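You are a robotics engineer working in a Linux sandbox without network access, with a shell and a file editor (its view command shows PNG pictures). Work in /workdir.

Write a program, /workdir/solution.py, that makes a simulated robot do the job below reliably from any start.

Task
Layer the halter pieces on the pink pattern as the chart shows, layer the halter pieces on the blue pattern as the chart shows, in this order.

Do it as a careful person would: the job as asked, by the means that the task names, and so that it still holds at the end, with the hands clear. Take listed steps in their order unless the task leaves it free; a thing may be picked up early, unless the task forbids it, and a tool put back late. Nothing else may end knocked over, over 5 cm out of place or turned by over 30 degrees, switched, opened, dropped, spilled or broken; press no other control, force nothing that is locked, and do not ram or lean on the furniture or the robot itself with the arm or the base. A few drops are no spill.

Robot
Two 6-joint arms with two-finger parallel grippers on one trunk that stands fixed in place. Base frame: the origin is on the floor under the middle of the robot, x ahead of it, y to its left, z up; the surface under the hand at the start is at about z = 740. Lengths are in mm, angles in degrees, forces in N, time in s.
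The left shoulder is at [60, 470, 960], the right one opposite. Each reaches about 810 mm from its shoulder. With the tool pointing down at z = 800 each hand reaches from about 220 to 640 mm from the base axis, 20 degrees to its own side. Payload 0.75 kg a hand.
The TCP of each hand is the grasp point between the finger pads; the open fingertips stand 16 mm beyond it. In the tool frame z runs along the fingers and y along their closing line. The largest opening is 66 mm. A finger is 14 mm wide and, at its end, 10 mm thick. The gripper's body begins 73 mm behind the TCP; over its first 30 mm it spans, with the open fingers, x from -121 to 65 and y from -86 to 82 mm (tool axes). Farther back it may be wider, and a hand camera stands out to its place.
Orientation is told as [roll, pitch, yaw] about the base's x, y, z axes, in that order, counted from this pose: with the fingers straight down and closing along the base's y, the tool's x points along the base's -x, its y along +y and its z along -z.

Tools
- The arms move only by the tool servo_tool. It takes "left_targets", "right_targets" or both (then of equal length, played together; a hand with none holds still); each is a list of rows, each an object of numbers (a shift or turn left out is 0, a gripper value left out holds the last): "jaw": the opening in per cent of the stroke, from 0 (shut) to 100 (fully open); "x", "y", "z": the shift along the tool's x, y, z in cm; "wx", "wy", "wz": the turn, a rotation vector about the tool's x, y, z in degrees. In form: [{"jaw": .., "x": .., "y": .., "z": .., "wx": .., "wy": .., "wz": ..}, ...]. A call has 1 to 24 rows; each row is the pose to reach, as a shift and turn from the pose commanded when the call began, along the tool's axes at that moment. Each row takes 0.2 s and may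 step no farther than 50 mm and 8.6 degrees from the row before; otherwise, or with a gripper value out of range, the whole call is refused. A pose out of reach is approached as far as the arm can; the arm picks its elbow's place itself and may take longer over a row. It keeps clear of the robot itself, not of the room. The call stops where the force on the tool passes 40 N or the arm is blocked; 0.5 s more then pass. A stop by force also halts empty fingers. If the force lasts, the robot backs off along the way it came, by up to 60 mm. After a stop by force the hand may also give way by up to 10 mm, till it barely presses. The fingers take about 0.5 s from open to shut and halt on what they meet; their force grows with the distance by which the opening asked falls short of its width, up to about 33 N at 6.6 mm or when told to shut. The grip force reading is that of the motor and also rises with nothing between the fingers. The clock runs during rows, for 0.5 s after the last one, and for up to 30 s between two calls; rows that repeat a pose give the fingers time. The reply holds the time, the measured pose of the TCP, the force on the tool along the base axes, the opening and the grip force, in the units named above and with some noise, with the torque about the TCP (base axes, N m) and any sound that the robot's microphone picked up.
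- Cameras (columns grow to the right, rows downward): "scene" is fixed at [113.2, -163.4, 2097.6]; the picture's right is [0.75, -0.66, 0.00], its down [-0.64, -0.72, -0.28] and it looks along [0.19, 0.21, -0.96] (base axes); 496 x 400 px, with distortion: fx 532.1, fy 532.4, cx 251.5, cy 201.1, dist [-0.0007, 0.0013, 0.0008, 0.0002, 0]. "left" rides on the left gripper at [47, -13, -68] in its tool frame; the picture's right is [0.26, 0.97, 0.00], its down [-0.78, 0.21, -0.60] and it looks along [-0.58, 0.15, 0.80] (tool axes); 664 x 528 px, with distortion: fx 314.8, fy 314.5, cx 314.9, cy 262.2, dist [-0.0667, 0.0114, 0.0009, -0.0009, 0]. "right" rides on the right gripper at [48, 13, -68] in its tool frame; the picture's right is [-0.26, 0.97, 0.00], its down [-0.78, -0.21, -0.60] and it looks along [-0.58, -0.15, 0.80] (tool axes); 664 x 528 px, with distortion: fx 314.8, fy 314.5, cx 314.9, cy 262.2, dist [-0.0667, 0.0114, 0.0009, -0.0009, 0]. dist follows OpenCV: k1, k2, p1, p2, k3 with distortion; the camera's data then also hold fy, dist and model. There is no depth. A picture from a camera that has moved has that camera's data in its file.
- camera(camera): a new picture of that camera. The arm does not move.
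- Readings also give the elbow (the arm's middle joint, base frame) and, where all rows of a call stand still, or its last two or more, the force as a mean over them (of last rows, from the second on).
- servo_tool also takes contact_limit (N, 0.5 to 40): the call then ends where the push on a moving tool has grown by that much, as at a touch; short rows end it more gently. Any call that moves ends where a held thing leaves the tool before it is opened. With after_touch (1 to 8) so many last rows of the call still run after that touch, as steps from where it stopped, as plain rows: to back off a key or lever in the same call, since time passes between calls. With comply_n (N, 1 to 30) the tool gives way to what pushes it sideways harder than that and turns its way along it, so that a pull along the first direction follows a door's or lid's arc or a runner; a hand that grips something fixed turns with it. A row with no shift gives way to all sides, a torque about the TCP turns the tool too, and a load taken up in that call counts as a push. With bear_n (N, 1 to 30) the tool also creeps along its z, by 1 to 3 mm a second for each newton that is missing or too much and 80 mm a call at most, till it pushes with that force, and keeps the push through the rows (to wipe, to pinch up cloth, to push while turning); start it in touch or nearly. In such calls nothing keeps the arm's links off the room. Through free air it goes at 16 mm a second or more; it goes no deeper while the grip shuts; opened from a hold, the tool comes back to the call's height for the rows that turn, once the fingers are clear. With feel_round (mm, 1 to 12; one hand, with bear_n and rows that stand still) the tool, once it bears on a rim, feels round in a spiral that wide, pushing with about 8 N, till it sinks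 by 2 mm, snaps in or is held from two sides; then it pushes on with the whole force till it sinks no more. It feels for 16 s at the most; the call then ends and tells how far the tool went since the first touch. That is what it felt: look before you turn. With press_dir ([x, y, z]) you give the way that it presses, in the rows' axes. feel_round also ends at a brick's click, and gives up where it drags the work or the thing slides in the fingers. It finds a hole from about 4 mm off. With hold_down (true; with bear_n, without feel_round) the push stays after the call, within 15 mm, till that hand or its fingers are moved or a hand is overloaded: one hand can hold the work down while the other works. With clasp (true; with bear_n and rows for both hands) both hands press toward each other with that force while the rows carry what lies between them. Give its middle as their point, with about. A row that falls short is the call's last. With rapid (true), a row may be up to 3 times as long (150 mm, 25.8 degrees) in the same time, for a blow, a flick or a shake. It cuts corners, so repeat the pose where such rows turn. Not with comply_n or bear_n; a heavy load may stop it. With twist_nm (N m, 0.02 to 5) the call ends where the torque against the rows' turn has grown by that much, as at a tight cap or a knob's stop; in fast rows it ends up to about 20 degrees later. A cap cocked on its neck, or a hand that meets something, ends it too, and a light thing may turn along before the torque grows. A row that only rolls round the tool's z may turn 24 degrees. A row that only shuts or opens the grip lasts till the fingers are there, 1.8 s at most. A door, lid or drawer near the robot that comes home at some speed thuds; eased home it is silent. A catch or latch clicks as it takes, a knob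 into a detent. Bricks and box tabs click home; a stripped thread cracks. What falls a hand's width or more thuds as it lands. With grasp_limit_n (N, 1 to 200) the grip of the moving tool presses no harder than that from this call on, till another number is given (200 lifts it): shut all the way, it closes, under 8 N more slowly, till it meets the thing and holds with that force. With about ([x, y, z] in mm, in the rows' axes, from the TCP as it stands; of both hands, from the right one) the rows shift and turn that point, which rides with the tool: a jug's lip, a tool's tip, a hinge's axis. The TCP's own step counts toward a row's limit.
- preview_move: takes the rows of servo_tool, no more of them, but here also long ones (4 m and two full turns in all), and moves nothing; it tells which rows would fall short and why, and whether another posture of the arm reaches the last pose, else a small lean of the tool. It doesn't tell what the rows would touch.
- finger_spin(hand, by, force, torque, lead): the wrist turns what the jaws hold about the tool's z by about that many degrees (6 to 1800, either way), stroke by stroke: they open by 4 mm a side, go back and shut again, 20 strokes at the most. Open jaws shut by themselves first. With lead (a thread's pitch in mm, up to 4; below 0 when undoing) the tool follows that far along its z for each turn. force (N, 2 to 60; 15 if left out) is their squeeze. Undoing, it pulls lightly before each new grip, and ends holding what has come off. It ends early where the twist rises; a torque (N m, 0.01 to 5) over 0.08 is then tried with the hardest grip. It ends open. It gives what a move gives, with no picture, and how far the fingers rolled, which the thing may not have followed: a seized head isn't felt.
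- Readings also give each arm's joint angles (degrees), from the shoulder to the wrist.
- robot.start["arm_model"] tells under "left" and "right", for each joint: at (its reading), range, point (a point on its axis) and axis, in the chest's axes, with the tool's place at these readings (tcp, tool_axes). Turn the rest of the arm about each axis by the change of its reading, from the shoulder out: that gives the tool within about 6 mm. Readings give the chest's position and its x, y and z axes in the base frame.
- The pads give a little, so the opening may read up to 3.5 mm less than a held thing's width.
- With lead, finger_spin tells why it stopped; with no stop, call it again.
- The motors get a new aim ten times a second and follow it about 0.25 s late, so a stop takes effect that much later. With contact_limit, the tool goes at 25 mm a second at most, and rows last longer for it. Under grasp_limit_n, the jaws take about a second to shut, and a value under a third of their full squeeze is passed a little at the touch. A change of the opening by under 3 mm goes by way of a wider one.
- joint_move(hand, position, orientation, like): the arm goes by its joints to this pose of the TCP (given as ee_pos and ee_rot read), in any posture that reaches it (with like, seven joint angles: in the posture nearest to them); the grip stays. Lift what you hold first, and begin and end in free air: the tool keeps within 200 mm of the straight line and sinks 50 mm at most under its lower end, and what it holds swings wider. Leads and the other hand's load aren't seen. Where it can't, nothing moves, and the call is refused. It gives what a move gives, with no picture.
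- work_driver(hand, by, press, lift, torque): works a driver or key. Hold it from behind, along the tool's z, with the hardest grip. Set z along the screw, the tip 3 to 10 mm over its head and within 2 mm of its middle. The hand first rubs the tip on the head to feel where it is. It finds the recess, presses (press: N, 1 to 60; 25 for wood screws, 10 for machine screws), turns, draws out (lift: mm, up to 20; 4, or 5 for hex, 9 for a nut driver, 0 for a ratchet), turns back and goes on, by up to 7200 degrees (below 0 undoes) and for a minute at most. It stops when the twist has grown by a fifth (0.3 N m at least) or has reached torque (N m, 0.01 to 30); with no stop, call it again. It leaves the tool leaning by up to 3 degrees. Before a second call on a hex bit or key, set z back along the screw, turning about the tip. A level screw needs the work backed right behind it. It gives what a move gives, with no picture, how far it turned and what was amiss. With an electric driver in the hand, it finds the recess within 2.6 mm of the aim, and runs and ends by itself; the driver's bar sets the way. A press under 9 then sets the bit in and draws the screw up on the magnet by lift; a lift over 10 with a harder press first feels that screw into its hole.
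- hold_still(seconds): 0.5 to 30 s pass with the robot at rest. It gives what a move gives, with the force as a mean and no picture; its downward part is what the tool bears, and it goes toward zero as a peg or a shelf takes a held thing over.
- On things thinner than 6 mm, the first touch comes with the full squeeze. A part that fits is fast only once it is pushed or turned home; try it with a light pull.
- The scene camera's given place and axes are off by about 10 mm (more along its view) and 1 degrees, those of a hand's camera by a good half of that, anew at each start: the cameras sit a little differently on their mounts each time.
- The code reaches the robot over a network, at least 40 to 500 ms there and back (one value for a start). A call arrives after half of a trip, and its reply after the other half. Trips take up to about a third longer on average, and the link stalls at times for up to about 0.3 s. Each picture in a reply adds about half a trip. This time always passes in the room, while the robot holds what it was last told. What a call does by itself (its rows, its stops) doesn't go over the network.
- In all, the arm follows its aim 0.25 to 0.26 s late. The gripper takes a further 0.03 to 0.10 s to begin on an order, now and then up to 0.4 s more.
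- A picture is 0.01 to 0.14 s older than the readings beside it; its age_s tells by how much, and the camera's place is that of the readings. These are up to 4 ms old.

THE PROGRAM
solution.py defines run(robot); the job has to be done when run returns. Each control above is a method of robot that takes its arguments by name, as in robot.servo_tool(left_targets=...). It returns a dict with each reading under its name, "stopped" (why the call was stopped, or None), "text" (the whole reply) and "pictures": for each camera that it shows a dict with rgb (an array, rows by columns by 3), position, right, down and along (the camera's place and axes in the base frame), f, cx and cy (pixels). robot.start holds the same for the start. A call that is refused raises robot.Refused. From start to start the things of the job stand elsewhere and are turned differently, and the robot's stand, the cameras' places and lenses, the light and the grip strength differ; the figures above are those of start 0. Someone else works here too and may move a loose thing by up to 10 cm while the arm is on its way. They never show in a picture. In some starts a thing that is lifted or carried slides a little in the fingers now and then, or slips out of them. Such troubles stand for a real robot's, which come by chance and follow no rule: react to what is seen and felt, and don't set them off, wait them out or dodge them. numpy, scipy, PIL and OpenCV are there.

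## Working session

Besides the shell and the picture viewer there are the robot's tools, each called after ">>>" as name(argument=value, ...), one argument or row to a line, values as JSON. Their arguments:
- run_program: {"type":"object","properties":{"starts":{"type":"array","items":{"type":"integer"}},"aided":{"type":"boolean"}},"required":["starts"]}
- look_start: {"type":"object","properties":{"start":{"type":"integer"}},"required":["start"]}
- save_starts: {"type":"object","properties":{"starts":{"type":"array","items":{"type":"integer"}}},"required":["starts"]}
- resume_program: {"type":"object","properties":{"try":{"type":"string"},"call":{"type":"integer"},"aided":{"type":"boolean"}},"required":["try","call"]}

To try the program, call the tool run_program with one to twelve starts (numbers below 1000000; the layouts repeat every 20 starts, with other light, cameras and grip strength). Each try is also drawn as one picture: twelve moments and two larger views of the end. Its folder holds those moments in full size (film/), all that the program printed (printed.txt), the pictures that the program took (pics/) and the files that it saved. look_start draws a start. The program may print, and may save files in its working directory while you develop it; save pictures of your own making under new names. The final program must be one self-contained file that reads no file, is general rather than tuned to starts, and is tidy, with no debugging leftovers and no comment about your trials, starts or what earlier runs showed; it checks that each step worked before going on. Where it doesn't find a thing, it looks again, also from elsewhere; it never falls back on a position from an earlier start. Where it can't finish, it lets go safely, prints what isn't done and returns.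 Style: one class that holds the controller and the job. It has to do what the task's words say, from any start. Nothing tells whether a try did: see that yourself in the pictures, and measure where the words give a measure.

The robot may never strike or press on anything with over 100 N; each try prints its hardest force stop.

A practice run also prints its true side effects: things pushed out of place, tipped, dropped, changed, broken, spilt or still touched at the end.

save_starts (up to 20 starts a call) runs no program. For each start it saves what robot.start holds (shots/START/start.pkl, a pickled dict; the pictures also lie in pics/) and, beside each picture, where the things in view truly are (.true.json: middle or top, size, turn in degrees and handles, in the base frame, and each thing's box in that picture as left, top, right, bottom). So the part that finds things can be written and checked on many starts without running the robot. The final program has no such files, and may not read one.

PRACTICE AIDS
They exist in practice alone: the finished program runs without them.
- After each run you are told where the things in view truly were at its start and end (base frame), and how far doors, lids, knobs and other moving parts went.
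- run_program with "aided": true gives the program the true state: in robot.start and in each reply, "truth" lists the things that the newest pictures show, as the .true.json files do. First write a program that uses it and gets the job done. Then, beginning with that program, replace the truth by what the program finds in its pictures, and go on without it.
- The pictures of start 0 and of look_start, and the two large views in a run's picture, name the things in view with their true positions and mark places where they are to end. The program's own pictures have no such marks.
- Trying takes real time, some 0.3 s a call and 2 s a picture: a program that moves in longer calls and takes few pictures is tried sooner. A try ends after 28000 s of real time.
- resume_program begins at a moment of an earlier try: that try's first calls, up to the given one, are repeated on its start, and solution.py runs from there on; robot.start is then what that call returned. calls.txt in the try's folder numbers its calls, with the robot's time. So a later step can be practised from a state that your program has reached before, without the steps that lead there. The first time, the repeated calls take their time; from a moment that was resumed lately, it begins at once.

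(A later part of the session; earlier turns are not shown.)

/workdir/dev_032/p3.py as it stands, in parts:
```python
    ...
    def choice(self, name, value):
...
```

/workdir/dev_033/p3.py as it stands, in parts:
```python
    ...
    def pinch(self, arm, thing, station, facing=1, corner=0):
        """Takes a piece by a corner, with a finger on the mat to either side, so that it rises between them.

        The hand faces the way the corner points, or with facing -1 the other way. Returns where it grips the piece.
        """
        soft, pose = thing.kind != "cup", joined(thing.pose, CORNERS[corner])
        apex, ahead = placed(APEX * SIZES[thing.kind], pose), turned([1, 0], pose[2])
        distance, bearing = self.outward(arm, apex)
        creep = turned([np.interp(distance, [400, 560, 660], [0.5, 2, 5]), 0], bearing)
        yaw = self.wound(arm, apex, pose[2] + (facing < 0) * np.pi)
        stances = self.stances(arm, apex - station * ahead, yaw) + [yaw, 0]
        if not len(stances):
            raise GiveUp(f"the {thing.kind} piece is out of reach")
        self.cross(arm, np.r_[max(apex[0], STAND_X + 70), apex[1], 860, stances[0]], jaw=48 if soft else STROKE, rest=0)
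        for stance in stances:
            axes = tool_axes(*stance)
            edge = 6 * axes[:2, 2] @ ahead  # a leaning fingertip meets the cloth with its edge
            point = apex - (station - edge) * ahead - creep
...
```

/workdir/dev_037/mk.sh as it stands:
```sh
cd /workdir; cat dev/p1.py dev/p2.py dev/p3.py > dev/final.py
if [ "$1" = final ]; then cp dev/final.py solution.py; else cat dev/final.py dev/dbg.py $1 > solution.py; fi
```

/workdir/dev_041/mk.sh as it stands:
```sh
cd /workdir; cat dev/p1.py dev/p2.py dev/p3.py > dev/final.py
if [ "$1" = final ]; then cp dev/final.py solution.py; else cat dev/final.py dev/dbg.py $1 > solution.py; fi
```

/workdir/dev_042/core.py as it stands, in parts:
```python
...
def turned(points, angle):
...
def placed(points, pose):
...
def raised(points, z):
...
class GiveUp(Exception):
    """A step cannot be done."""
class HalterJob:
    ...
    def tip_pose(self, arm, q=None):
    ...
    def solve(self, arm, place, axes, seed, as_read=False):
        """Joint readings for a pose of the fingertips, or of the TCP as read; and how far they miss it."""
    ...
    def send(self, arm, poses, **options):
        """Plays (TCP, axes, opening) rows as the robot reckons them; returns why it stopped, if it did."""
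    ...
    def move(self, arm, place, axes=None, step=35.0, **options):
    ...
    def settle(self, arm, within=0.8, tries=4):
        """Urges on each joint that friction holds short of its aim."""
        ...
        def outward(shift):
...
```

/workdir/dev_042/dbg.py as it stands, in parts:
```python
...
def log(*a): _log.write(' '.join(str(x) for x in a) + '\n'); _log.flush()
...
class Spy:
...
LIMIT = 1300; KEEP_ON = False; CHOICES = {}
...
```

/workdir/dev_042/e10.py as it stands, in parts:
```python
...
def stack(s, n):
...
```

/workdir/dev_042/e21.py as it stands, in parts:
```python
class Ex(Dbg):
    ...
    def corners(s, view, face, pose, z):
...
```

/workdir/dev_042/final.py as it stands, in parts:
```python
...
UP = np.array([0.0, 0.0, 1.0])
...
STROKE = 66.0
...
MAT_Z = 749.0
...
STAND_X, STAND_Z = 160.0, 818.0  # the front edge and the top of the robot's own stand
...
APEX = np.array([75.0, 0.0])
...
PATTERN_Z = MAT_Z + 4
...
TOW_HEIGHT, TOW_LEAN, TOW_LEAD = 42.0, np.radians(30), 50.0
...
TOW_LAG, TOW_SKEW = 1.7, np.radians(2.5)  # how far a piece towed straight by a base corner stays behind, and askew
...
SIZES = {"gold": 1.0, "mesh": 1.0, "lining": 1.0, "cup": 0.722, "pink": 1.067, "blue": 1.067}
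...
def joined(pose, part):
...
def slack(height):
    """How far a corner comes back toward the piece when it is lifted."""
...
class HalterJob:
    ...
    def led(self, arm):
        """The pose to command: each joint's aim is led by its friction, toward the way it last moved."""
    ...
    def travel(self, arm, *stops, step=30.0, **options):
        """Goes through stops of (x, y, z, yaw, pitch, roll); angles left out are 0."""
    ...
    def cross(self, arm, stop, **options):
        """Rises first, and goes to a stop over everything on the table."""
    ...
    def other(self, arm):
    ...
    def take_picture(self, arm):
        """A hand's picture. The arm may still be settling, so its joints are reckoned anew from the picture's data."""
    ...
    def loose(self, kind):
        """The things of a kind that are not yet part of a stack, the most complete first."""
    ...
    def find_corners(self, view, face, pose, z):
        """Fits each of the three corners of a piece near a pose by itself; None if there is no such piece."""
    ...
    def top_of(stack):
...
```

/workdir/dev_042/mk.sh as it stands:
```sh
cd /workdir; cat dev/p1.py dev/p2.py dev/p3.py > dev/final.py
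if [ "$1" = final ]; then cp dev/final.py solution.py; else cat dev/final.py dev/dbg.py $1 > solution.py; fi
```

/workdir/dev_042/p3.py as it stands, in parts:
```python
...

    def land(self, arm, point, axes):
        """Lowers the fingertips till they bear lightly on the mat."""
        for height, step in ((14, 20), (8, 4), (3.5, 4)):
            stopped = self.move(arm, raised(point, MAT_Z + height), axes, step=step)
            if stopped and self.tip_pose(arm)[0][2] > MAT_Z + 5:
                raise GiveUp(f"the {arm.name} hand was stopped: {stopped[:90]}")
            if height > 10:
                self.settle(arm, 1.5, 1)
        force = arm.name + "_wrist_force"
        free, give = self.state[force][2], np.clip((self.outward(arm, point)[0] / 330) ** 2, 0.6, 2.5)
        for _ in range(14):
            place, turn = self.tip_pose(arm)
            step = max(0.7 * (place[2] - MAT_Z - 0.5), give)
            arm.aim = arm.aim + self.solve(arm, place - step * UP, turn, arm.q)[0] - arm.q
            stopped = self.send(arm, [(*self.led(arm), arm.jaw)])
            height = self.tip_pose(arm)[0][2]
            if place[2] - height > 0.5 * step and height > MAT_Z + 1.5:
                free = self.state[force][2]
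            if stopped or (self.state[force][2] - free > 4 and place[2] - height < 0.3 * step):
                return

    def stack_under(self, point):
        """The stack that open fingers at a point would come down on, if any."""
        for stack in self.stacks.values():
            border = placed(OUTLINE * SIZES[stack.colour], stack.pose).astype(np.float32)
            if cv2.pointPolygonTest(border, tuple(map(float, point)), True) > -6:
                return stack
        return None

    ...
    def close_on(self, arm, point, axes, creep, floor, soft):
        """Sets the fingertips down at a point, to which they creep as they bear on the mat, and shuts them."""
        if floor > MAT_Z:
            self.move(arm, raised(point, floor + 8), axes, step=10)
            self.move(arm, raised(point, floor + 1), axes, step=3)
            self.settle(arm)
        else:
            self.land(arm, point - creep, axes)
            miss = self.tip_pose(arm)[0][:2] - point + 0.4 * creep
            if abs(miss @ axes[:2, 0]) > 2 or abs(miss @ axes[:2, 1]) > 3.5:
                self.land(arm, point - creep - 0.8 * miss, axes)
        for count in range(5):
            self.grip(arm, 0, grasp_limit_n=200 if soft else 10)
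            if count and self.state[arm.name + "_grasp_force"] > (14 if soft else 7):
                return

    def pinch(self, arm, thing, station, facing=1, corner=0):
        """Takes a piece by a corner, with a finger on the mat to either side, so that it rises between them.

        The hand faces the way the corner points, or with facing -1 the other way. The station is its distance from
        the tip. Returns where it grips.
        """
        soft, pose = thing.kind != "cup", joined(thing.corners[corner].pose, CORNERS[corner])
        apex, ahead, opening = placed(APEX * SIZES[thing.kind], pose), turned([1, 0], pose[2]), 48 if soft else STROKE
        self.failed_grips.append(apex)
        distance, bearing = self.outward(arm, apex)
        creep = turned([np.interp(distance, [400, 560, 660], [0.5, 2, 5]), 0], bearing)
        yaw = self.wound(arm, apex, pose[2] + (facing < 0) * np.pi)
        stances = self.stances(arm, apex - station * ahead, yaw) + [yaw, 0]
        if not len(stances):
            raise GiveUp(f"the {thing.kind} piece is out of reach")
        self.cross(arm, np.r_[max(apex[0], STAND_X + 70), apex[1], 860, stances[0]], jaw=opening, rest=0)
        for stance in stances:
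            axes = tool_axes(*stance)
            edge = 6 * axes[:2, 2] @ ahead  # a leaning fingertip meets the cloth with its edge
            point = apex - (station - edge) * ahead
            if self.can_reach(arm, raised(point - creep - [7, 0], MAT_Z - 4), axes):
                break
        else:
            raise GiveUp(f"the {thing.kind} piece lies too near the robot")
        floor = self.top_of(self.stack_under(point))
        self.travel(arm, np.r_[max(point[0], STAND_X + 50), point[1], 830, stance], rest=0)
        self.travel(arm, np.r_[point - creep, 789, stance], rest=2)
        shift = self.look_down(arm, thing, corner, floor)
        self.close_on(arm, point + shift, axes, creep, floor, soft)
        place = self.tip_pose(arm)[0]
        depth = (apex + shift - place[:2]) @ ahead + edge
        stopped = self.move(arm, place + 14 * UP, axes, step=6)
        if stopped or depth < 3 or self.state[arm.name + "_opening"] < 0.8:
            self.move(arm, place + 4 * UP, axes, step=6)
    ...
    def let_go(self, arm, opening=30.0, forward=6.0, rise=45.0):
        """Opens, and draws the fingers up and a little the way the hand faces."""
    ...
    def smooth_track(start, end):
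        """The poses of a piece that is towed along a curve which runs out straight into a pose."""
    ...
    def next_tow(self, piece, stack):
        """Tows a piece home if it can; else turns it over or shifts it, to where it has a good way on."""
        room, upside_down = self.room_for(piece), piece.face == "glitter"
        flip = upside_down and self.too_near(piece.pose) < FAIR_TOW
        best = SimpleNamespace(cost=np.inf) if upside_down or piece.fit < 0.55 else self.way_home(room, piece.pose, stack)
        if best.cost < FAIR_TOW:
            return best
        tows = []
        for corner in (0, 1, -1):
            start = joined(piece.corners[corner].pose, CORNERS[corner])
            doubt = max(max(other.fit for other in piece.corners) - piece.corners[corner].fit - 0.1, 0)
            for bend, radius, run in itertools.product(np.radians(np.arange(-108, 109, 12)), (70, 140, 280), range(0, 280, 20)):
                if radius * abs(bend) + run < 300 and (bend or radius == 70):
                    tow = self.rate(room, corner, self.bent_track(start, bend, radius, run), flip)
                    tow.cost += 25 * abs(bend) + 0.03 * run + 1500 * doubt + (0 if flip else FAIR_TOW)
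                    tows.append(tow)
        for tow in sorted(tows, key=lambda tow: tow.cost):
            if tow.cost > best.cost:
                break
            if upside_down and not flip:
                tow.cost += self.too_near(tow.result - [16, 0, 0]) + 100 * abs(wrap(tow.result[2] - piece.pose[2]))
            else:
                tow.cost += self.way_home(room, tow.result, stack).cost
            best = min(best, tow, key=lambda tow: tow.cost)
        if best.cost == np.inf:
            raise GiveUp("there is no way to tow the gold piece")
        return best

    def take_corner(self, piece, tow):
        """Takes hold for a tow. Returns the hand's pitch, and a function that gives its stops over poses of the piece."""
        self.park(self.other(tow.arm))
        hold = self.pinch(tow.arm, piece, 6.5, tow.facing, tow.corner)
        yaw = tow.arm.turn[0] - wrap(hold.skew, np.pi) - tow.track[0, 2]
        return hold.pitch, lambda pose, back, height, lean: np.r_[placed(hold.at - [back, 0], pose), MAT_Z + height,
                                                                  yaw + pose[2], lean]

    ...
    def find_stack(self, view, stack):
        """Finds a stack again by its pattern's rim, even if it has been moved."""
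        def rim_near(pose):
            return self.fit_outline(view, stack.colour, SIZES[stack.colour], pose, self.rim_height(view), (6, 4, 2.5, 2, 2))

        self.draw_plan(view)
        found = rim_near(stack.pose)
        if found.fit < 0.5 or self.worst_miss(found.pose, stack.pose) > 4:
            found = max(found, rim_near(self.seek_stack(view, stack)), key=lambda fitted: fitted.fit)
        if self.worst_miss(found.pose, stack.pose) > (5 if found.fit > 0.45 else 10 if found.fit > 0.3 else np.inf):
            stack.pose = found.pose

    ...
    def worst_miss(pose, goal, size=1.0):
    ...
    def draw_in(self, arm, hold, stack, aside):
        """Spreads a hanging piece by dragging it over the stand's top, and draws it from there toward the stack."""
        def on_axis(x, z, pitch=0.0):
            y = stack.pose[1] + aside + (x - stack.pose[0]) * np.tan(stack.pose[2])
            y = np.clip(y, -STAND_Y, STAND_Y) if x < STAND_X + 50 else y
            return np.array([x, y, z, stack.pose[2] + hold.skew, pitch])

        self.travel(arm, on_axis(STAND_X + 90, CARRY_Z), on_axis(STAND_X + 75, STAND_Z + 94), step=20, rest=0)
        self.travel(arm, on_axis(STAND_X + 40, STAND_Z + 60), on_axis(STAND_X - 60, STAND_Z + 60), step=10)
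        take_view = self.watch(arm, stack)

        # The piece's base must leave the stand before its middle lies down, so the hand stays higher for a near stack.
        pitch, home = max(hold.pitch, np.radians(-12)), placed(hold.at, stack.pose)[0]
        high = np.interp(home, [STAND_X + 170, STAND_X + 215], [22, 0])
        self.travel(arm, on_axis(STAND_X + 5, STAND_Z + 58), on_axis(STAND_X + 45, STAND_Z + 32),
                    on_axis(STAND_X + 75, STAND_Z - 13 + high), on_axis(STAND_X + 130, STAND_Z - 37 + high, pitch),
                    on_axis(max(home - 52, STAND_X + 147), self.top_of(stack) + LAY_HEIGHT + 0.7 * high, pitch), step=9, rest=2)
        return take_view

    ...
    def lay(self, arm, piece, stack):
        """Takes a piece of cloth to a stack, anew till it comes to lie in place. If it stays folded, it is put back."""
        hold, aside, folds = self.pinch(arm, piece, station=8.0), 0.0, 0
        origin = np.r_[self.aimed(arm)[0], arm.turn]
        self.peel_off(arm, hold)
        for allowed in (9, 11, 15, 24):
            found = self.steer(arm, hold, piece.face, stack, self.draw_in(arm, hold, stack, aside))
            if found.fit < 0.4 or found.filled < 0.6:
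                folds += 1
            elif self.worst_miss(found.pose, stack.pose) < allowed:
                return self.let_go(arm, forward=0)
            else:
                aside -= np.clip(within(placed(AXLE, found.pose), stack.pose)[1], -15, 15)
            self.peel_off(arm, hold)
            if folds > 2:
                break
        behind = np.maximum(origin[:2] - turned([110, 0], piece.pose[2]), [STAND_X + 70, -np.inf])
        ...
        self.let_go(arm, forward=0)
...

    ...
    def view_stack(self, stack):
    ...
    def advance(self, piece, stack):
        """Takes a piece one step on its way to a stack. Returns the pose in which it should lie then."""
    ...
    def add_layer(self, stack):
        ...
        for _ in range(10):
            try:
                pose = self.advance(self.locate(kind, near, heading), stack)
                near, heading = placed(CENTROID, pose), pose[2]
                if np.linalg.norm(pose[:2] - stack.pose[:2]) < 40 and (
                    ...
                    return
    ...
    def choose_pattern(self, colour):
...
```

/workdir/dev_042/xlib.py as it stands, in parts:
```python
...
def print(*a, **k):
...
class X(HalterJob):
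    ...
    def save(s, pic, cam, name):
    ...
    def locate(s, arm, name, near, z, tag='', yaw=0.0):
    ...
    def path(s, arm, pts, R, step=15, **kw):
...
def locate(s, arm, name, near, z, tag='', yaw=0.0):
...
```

```bash
cd /workdir; cat dev/e26.py; grep -n "def tow" -A32 dev/p3_v2.py | cut -c1-170; cat dev/ed.py
```

```text
class Ex(Dbg):
    def discard(s, kind, near, to):
        piece = s.locate(kind, near); arm = s.nearest_arm(placed(APEX, piece.pose), to); s.park(s.other(arm))
        s.pinch(arm, piece, 8.0); p = s.aimed(arm)[0]
        s.travel(arm, np.r_[p[0] - 60, p[1], 920], np.r_[to[0] - 60, to[1], 920], np.r_[to[0] + 40, to[1], 790], step=35, rest=0); s.let_go(arm)
    def true_up(s, kind, stack):
        s.kind, s.st = kind, stack; s.find_corners(s.view_stack(stack), 'plain', stack.pose, PATTERN_Z + 1.4); return True
    def run(s):
        s.survey(first=True)
        for colour in PATTERNS: s.stacks[colour] = SimpleNamespace(colour=colour, pose=s.locate(colour, s.choose_pattern(colour).middle).pose, layers=0)
        pink, blue = s.stacks.values()
        s.add_layer(pink)
        s.discard('lining', (pink.pose + blue.pose)[:2] / 2 - [17, 0], blue.pose[:2] - [17, 165])
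        s.add_layer(blue)
CHOICES = dict(height=[42., 56.], depth=[120, 145]); LIMIT = 480
def run(robot):
    try: Ex(Spy(robot)).run()
    except TimeoutError: pass
    except Exception: log(traceback.format_exc()[-700:])
201:    def tow(self, piece, tow, stack):
202-        """Drags a piece by a lifted corner, turns it like a page if it is to be turned, and lets the corner fall."""
203-        arm, track = tow.arm, tow.track
204-        self.park(self.other(arm))
205-        hold = self.pinch(arm, piece, station=7.0, facing=tow.facing, corner=tow.corner)
206-        yaw, pitch, _ = arm.turn
207-        yaw -= wrap(yaw - track[0, 2] - (tow.facing < 0) * np.pi) + track[0, 2]
208-        height = TOW_HEIGHT if not tow.home else self.choice("height", HOME_HEIGHT)
209-        lead = hold.at[0] - slack(height)
210-        shares = np.linspace(0, 1, len(track))
211-        floors = MAT_Z + tow.home * (PATTERN_Z - MAT_Z) * np.minimum(2 * shares, 1)
212-        last = 0.0 if not tow.home else pitch + tow.facing * self.choice("lean", 0.0)
213-        self.travel(arm, *[np.r_[placed([lead, hold.at[1]], pose), floor + height, yaw + pose[2], pitch + (last - pitch) * min(1.5 * share, 1)]
214-                           for pose, floor, share in zip(track, floors, shares)][::2], step=11, rest=2)
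215-        end = track[-1]
216-        if tow.flip:
217-            arc = ((-30, 68, 0.25), (30, 62, 0.75), (60, 45, 1), (85, 28, 1))
218-            self.travel(arm, *[np.r_[placed(-APEX - [past, 0], end), MAT_Z + z, yaw + end[2], -tow.facing * FLIP_PITCH * share]
219-                               for past, z, share in arc], step=10)
220-            self.let_go(arm, opening=50, forward=-30 * tow.facing, rise=42)
221-        elif tow.home:
222-            self.settle(arm)
223-            self.let_go(arm, opening=16, forward=0)
224-        else:
225-            self.travel(arm, np.r_[placed([hold.at[0] - slack(HOME_HEIGHT), 0], end), MAT_Z + HOME_HEIGHT, arm.turn], step=8)
226-            self.let_go(arm, opening=16, forward=0)
227-
228-    def choice(self, name, value):
229-        return value
230-
231-    # ---------------------------------------------------------------- laying
232-
233-    def find_stack(self, view, stack):
class F:
    def __init__(s, name): s.name = '/workdir/dev/' + name; s.t = open(s.name).read()
    def sub(s, a, b):
        assert s.t.count(a) == 1, (s.t.count(a), a); s.t = s.t.replace(a, b); return s
    def cut(s, start, end, new=''):
        i = s.t.index(start); j = s.t.index(end, i); s.t = s.t[:i] + new + s.t[j:]; return s
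    def save(s): open(s.name, 'w').write(s.t)
```

```bash
cd /workdir; grep -l "slipped" runs/0[34]*/log.txt | tr '\n' ' '; echo; python - <<'E'
import glob,re
rows=[]
for f in sorted(glob.glob('runs/04[12]_start*/log.txt')):
    L=open(f).read().split('\n')
    for i,l in enumerate(L):
        if l.startswith('  steer'):
            m=re.search(r'f(\d+),(\d+)\*?$',l); nxt=L[i+1]
            p=next(x for x in L[i::-1] if 'pinch' in x)
            if m: rows.append((int(m.group(2)),int(m.group(1)),f.split('/')[1],re.search(r'\[\s*(\S+)\]',p).group(1),re.search(r' o (\S+)',p).group(1),nxt[:95]))
rows.sort()
for r in rows[:22]: print(*r)
import numpy as np
print(len(rows),np.percentile([r[0] for r in rows],[10,25,50]),np.percentile([r[1] for r in rows],[10,25,50]),np.percentile([float(r[3]) for r in rows],[2,10,25,50,75,90,98]))
print(sorted((float(r[3]),float(r[4])) for r in rows)[-14:])
E
```

```text
runs/032_start6/log.txt runs/042_start81/log.txt runs/042_start82/log.txt 
52 44 042_start82 -8.4 1.7   steer -26/+10.6/+9 f33,75* | -20/+8.4/-18 f29,65 | -8/+16.0/-16 f46,55* | -2/+15.8/-1 f47,53 
56 50 042_start82 -8.4 1.7 TROUBLE <run_path>.GiveUp: the lining piece did not come to lie flat
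58 42 042_start82 -8.4 1.7   steer -26/+12.6/+7 f33,71* | -20/+14.6/-19 f38,53 | -10/+14.6/-21 f36,54 | -1/+13.2/-1 f45,53
65 52 042_start87 -7.9 1.7 LIES blue lining [[6, -1], [14, -6], [15, -6]] f whole 0.68 0.50 ptp 0.9 rim 0.36  pic 63
78 62 042_start82 -7.7 1.6 LIES blue lining [[8, -2], [46, 6], [2, 23]] f whole 0.48 0.53 ptp 31.6 rim 0.51  pic 82
87 69 041_start63 -5.2 1.4   steer -48/-1.3/+27 f53,85 | -27/-4.4/-7 f59,95 | -20/-3.3/+12 f65,97 | -9/-2.6/+8 f73,98* | -
90 59 041_start61 -4.7 1.5 LIES pink lining [[4, -1], [0, 3], [-1, 0]] f whole 0.76 0.85 ptp 1.1 rim 0.45  pic 49
91 79 041_start67 -6.7 1.6 LIES blue lining [[0, -1], [1, 0], [0, 0]] f whole 0.88 0.90 ptp 0.3 rim 0.65  pic 65
93 69 041_start76 -7.6 1.7 LIES pink mesh [[-1, -1], [-1, -3], [1, -4]] f whole 0.94 0.96 ptp 0.9 rim 0.65  pic 22
93 73 041_start70 -6.4 1.8 LIES pink lining [[1, 2], [1, -2], [3, -3]] f whole 0.75 0.79 ptp 1.4 rim 0.41  pic 31
94 71 041_start73 -8.8 1.6 LIES blue mesh [[0, 0], [2, 2], [0, 0]] f whole 0.89 0.89 ptp 2.1 rim 0.69  pic 53
94 78 042_start86 -8.8 1.2 LIES pink lining [[-1, 1], [-1, 2], [-1, 0]] f whole 0.82 0.83 ptp 0.6 rim 0.66  pic 31
94 81 041_start75 -13.8 1.5 LIES pink mesh [[-1, 4], [0, 5], [-2, 3]] f whole 0.94 0.90 ptp 2.1 rim 0.56  pic 22
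95 72 042_start80 -6.4 1.8   steer -51/+1.2/-4 f44,90 | -18/-6.4/-11 f53,93 | -11/-2.7/+24 f70,100 | -2/-4.3/-8 f73,100 | 
96 61 042_start80 -6.4 1.8 LIES blue lining [[3, 2], [2, -1], [7, -5]] f whole 0.83 0.83 ptp 2.3 rim 0.35  pic 69
96 64 042_start82 -7.3 1.5 LIES blue lining [[0, -1], [4, -2], [6, -1]] f whole 0.69 0.79 ptp 2.1 rim 0.48  pic 114
96 66 041_start60 -7.1 1.3 LIES pink lining [[2, 3], [-3, -11], [2, -12]] f whole 0.64 0.66 ptp 0.9 rim 0.35  pic 31
96 76 041_start73 -6. 1.5 LIES pink lining [[4, -1], [1, 5], [0, 3]] f whole 0.82 0.89 ptp 1.9 rim 0.60  pic 30
96 78 042_start92 -9.1 1.7 LIES pink mesh [[-2, -1], [1, 4], [-2, 3]] f whole 0.86 0.84 ptp 0.6 rim 0.64  pic 21
97 75 041_start72 -11.3 1.4 LIES pink mesh [[3, 2], [1, 2], [0, 0]] f whole 0.77 0.89 ptp 1.0 rim 0.63  pic 21
97 75 041_start72 -8.3 1.6 LIES blue lining [[1, -2], [2, 0], [2, -2]] f whole 0.95 0.92 ptp 1.7 rim 0.40  pic 64
97 78 041_start79 -7.5 1.7 LIES pink mesh [[0, 0], [4, 7], [-5, 6]] f whole 0.93 0.86 ptp 0.5 rim 0.64  pic 21
93 [93.2 97.  99. ] [61. 68. 74.] [-11.3    -9.6    -8.8    -7.8    -6.7    -5.92   -4.372]
[(-6.4, 1.8), (-6.2, 1.5), (-6.1, 1.5), (-6.0, 1.5), (-5.9, 1.5), (-5.8, 1.9), (-5.5, 1.4), (-5.2, 1.4), (-5.2, 1.4), (-5.2, 1.6), (-4.7, 1.5), (-4.5, 1.2), (-3.7, 1.5), (-1.7, 1.3)]
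```

```bash
cd /workdir; python - <<'E'
import sys; sys.path.insert(0,'/workdir/dev'); from ed import F
f=F('p3.py')
f.cut('    def land(self, arm, point, axes):','    def stack_under','''    def land(self, arm, point, axes, floor):
        """Lowers the fingertips till they bear lightly on the floor under them."""
        for height, step in ((14, 20), (8, 4), (3.5, 4)):
            stopped = self.move(arm, raised(point, floor + height), axes, step=step)
            if stopped and self.tip_pose(arm)[0][2] > floor + 5:
                raise GiveUp(f"the {arm.name} hand was stopped: {stopped[:90]}")
            if height > 10:
                self.settle(arm, 1.5, 1)
        force = arm.name + "_wrist_force"
        free, give = self.state[force][2], np.clip((self.outward(arm, point)[0] / 330) ** 2, 0.6, 2.5)
        for _ in range(14):
            place, turn = self.tip_pose(arm)
            step = max(0.7 * (place[2] - floor - 0.5), give)
            arm.aim = arm.aim + self.solve(arm, place - step * UP, turn, arm.q)[0] - arm.q
            stopped = self.send(arm, [(*self.led(arm), arm.jaw)])
            height = self.tip_pose(arm)[0][2]
            if place[2] - height > 0.5 * step and height > floor + 1.5:
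                free = self.state[force][2]
            if stopped or (self.state[force][2] - free > 4 and place[2] - height < 0.3 * step):
                return

''')
f.sub('''        """Sets the fingertips down at a point, to which they creep as they bear on the mat, and shuts them."""
        if floor > MAT_Z:''','''        """Sets the fingertips down at a point, to which they creep as they bear, and shuts them. They stay off cloth."""
        if floor > PATTERN_Z:''')
f.sub('self.land(arm, point - creep, axes)','self.land(arm, point - creep, axes, floor)')
f.sub('self.land(arm, point - creep - 0.8 * miss, axes)','self.land(arm, point - creep - 0.8 * miss, axes, floor)')
f.sub('''        apex, ahead, opening = placed(APEX * SIZES[thing.kind], pose), turned([1, 0], pose[2]), 48 if soft else STROKE
''','''        apex, ahead = placed(APEX * SIZES[thing.kind], pose), turned([1, 0], pose[2])
        floor = self.top_of(self.stack_under(apex - station * ahead))
        opening = STROKE if not soft else 48 if floor == MAT_Z else self.choice("narrow", 20)  # wider, they would squeeze a pattern away
''')
f.sub('''        floor = self.top_of(self.stack_under(point))
        self.travel(arm, np.r_[max(point[0]''','''        self.travel(arm, np.r_[max(point[0]''')
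f.sub('''            doubt = max(max(other.fit for other in piece.corners) - piece.corners[corner].fit - 0.1, 0)
''','''            doubt = max(max(other.fit for other in piece.corners) - piece.corners[corner].fit - 0.1, 0)
            doubt += 0.6 * (corner != 0 and piece.fit < 0.6 and not upside_down)  # ridges roll out best from the apex
''')
f.sub('''        if self.worst_miss(found.pose, stack.pose) > (5 if found.fit > 0.45 else 10 if found.fit > 0.3 else np.inf):''',
'''        if found.fit > 0.3 and self.worst_miss(found.pose, stack.pose) > (2 if found.fit > 0.85 else 5 if found.fit > 0.45 else 10):''')
f.sub('''        pitch, home = max(hold.pitch, np.radians(-12)), placed(hold.at, stack.pose)[0]
        high = np.interp(home, [STAND_X + 170, STAND_X + 215], [22, 0])''','''        pitch, last = max(hold.pitch, np.radians(-12)), max(placed(hold.at, stack.pose)[0] - 52, STAND_X + 147)
        high = np.interp(last, [STAND_X + 147, STAND_X + 165], [22, 0])''')
f.sub('on_axis(max(home - 52, STAND_X + 147), self','on_axis(last, self')
f.sub('hold, aside, folds = self.pinch(arm, piece, station=8.0), 0.0, 0','hold, aside, folds = self.pinch(arm, piece, station=8.5), 0.0, 0')
f.sub('if found.fit < 0.4 or found.filled < 0.6:','if found.fit < 0.4 or found.filled < 0.8:')
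f.sub('''            try:
                pose = self.advance(''','''            try:
                if kind == "gold" and np.linalg.norm(near - stack.pose[:2]) > 60:
                    self.view_stack(stack)
                pose = self.advance(''')
f.sub('hold = self.pinch(tow.arm, piece, 6.5, tow.facing, tow.corner)','hold = self.pinch(tow.arm, piece, self.choice("home", 6.5) if tow.home else 6.5, tow.facing, tow.corner)')
f.save()
E
cat > dev/e43.py <<'E'


class Ex(Dbg):
    def survey(s, first=False):
        arms = s.arms; s.arms = dict(left=arms['left']); s.other = lambda a: arms['right' if a.name == 'left' else 'left']
        note = s.note
        def both(reply): s.arms, k = arms, s.arms; note(reply); s.arms = k
        s.note = both; s.t0 = 0
        try: HalterJob.survey(s, first)
        finally: s.arms = arms; del s.note
    def nearest_arm(s, *p): return s.arms['left']
    def shot(s, tag):
        eye = s.arms['right']; p = s.take_picture(eye); s.n += 1; cv2.imwrite(f'w_{s.n:03d}_{tag}.png', p['rgb'][:, :, ::-1])
    def tow(s, piece, tow):
        if not tow.home or tow.arm.name != 'left': return super().tow(piece, tow)
        arm, track, lean, lift = tow.arm, tow.track[::2], -tow.facing * TOW_LEAN, 3
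        pitch, over = s.take_corner(piece, tow); v = s.choice('end', 'A')
        s.cross(s.arms['right'], np.r_[s.st.pose[:2] + [138, -163], 850, np.radians([130, -25])], step=45, rest=0)
        askew = TOW_SKEW * tow.corner * np.cos(track[-1, 2] - track[0, 2]); end = joined(track[-1], [TOW_LAG, 0, askew])
        track = s.smooth_track(track[0], joined(end, [-25 * (v == 'B'), 0, 0]))[::2]
        peel = ((25, 25, pitch), (60, 45, lean / 3), (90, 50, lean / 1.5), (50, 50, lean / 1.2))
        s.travel(arm, *[over(track[0], *stop) for stop in peel], step=11, rest=0)
        s.travel(arm, *[over(pose, slack(TOW_HEIGHT), TOW_HEIGHT + lift, lean) for pose in track], step=11, rest=2); s.shot(v + 'tow')
        s.travel(arm, *[over(track[-1], b, h + lift, lean) for b, h in ((45, 60), (145, 56))], step=10, rest=0); s.shot(v + 'peel')
        s.travel(arm, *[over(track[-1], b, h + lift, lean) for b, h in ((45, 55), (slack(TOW_HEIGHT) + 3, TOW_HEIGHT))], step=10, rest=2); s.shot(v + 'out')
        if v == 'B': s.travel(arm, over(track[-1], slack(25) - 8, 25 + lift, lean), over(end, slack(20), 20 + lift, lean), step=6, rest=2)
        if v == 'C': s.travel(arm, over(end, slack(25), 25 + lift, lean), over(end, slack(14), 14 + lift, lean), step=6, rest=2)
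        s.settle(arm)
        if v != 'A': s.shot(v + 'low')
        s.let_go(arm, opening=16, forward=0)
    def way_home(s, room, pose, stack):
        t = super().way_home(room, pose, stack)
        if np.linalg.norm(pose[:2] - stack.pose[:2]) < 60: t.cost = np.inf
        return t
    def true_up(s, kind, stack):
        s.kind, s.st, s.truing = kind, stack, True; s.find_corners(s.view_stack(stack), 'plain', stack.pose, PATTERN_Z + 1.4); s.truing = False
        if s.t() > LIMIT - 50: raise TimeoutError
        return False
    def run(s):
        s.survey(first=True)
        s.st = s.stacks['pink'] = SimpleNamespace(colour='pink', pose=s.locate('pink', s.choose_pattern('pink').middle).pose, layers=0)
        s.choose = lambda kind, stack: min(s.loose(kind), key=lambda t: np.linalg.norm(t.middle - stack.pose[:2] - [0, 150]))
        s.add_layer(s.st)
CHOICES = dict(end=list('ABBCC'), home=[8.5, 10.], narrow=[18, 24]); LIMIT = 440
def run(robot):
    try: Ex(Spy(robot)).run()
    except TimeoutError: pass
    except Exception: log(traceback.format_exc()[-900:])
E
sh dev/mk.sh dev/e43.py; cat tmp/t.py; (cd tmp; OMP_NUM_THREADS=1 timeout 100 python t.py 1 2>&1 | tail -30; cat log.txt | tail -30)
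```

```text
import sys, os, time; sys.path[:0]=['/workdir','/workdir/dev']
d = f'/workdir/tmp/w{sys.argv[1]}'; os.system(f'rm -rf {d}; mkdir -p {d}'); os.chdir(d)
import solution as m, fake, numpy as np
r=fake.Fake(int(sys.argv[1]),m)
m.HalterJob.find_fingertips=lambda *a:1
t0=time.time(); m.run(r); print(open('log.txt').read()); print(r.t, r.calls, r.pics, time.time()-t0)
  there [1.7 0.8] f 0.73 0.74
  pinch l [-7.3] h -4.0 pitch 0.0 skew 0.0 o 1.5 lands 1 stops 0 -0.8/1.5
 see plain l [288.1 349. ] 105.8 fit 0.98 top 750 t175 pic 19
  tow home l corner -1 facing 1 bend -105.8 cost 141 to [311.4 142.5] -0.0
  choice home 8.5
  pinch l [-9.] h -0.0 pitch 0.0 skew 0.0 o 1.5 lands 1 stops 0 +0.5/1.5
  choice end B
LIES pink plain [[-8, 6], [-10, -5], [0, -1]] f whole 0.70 0.99 ptp 0.7 rim 0.73 true [-6.  0.] top 750 pic 26
 see plain l [306.1 144.1] 4.1 fit 0.96 top 750 t234 pic 27
  tow shift l corner 0 facing 1 bend 96.0 cost 1042 to [303.6 346.2] 100.1
  choice narrow 24
  pinch l [-7.1] h -4.0 pitch 0.0 skew 0.0 o 1.5 lands 1 stops 0 +0.6/1.5
 see plain l [301.3 347. ] 99.0 fit 0.98 top 750 t279 pic 31
  tow home l corner -1 facing 1 bend -99.0 cost 126 to [311.4 142.5] -0.0
  choice home 10.0
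  pinch l [-10.5] h -0.0 pitch 0.0 skew 0.0 o 1.5 lands 1 stops 0 +0.5/1.5
  choice end A
LIES pink plain [[-7, 10], [-11, -6], [3, -2]] f whole 0.69 0.97 ptp 0.7 rim 0.67 true [-5.  1.] top 750 pic 37
 see plain l [307.  145.4] 5.7 fit 0.95 top 750 t340 pic 38
  tow shift l corner 0 facing 1 bend 84.0 cost 1022 to [326.4 335.3] 89.7
  choice narrow 18
  pinch l [-7.1] h -4.0 pitch 0.0 skew -0.0 o 1.5 lands 1 stops 0 +0.6/1.5
 see plain l [324.1 336.3] 88.8 fit 0.98 top 750 t389 pic 42
  tow home l corner -1 facing 1 bend -88.8 cost 120 to [311.4 142.5] -0.0
  choice home 8.5
  pinch l [-9.] h -0.0 pitch 0.0 skew 0.0 o 1.5 lands 1 stops 0 +0.5/1.5
  choice end B
LIES pink plain [[-8, 4], [-8, -5], [0, -1]] f whole 0.67 0.99 ptp 0.6 rim 0.74 true [-5.  0.] top 750 pic 49

447.39999999999105 207 49 65.41562509536743
cat: log.txt: No such file or directory
```

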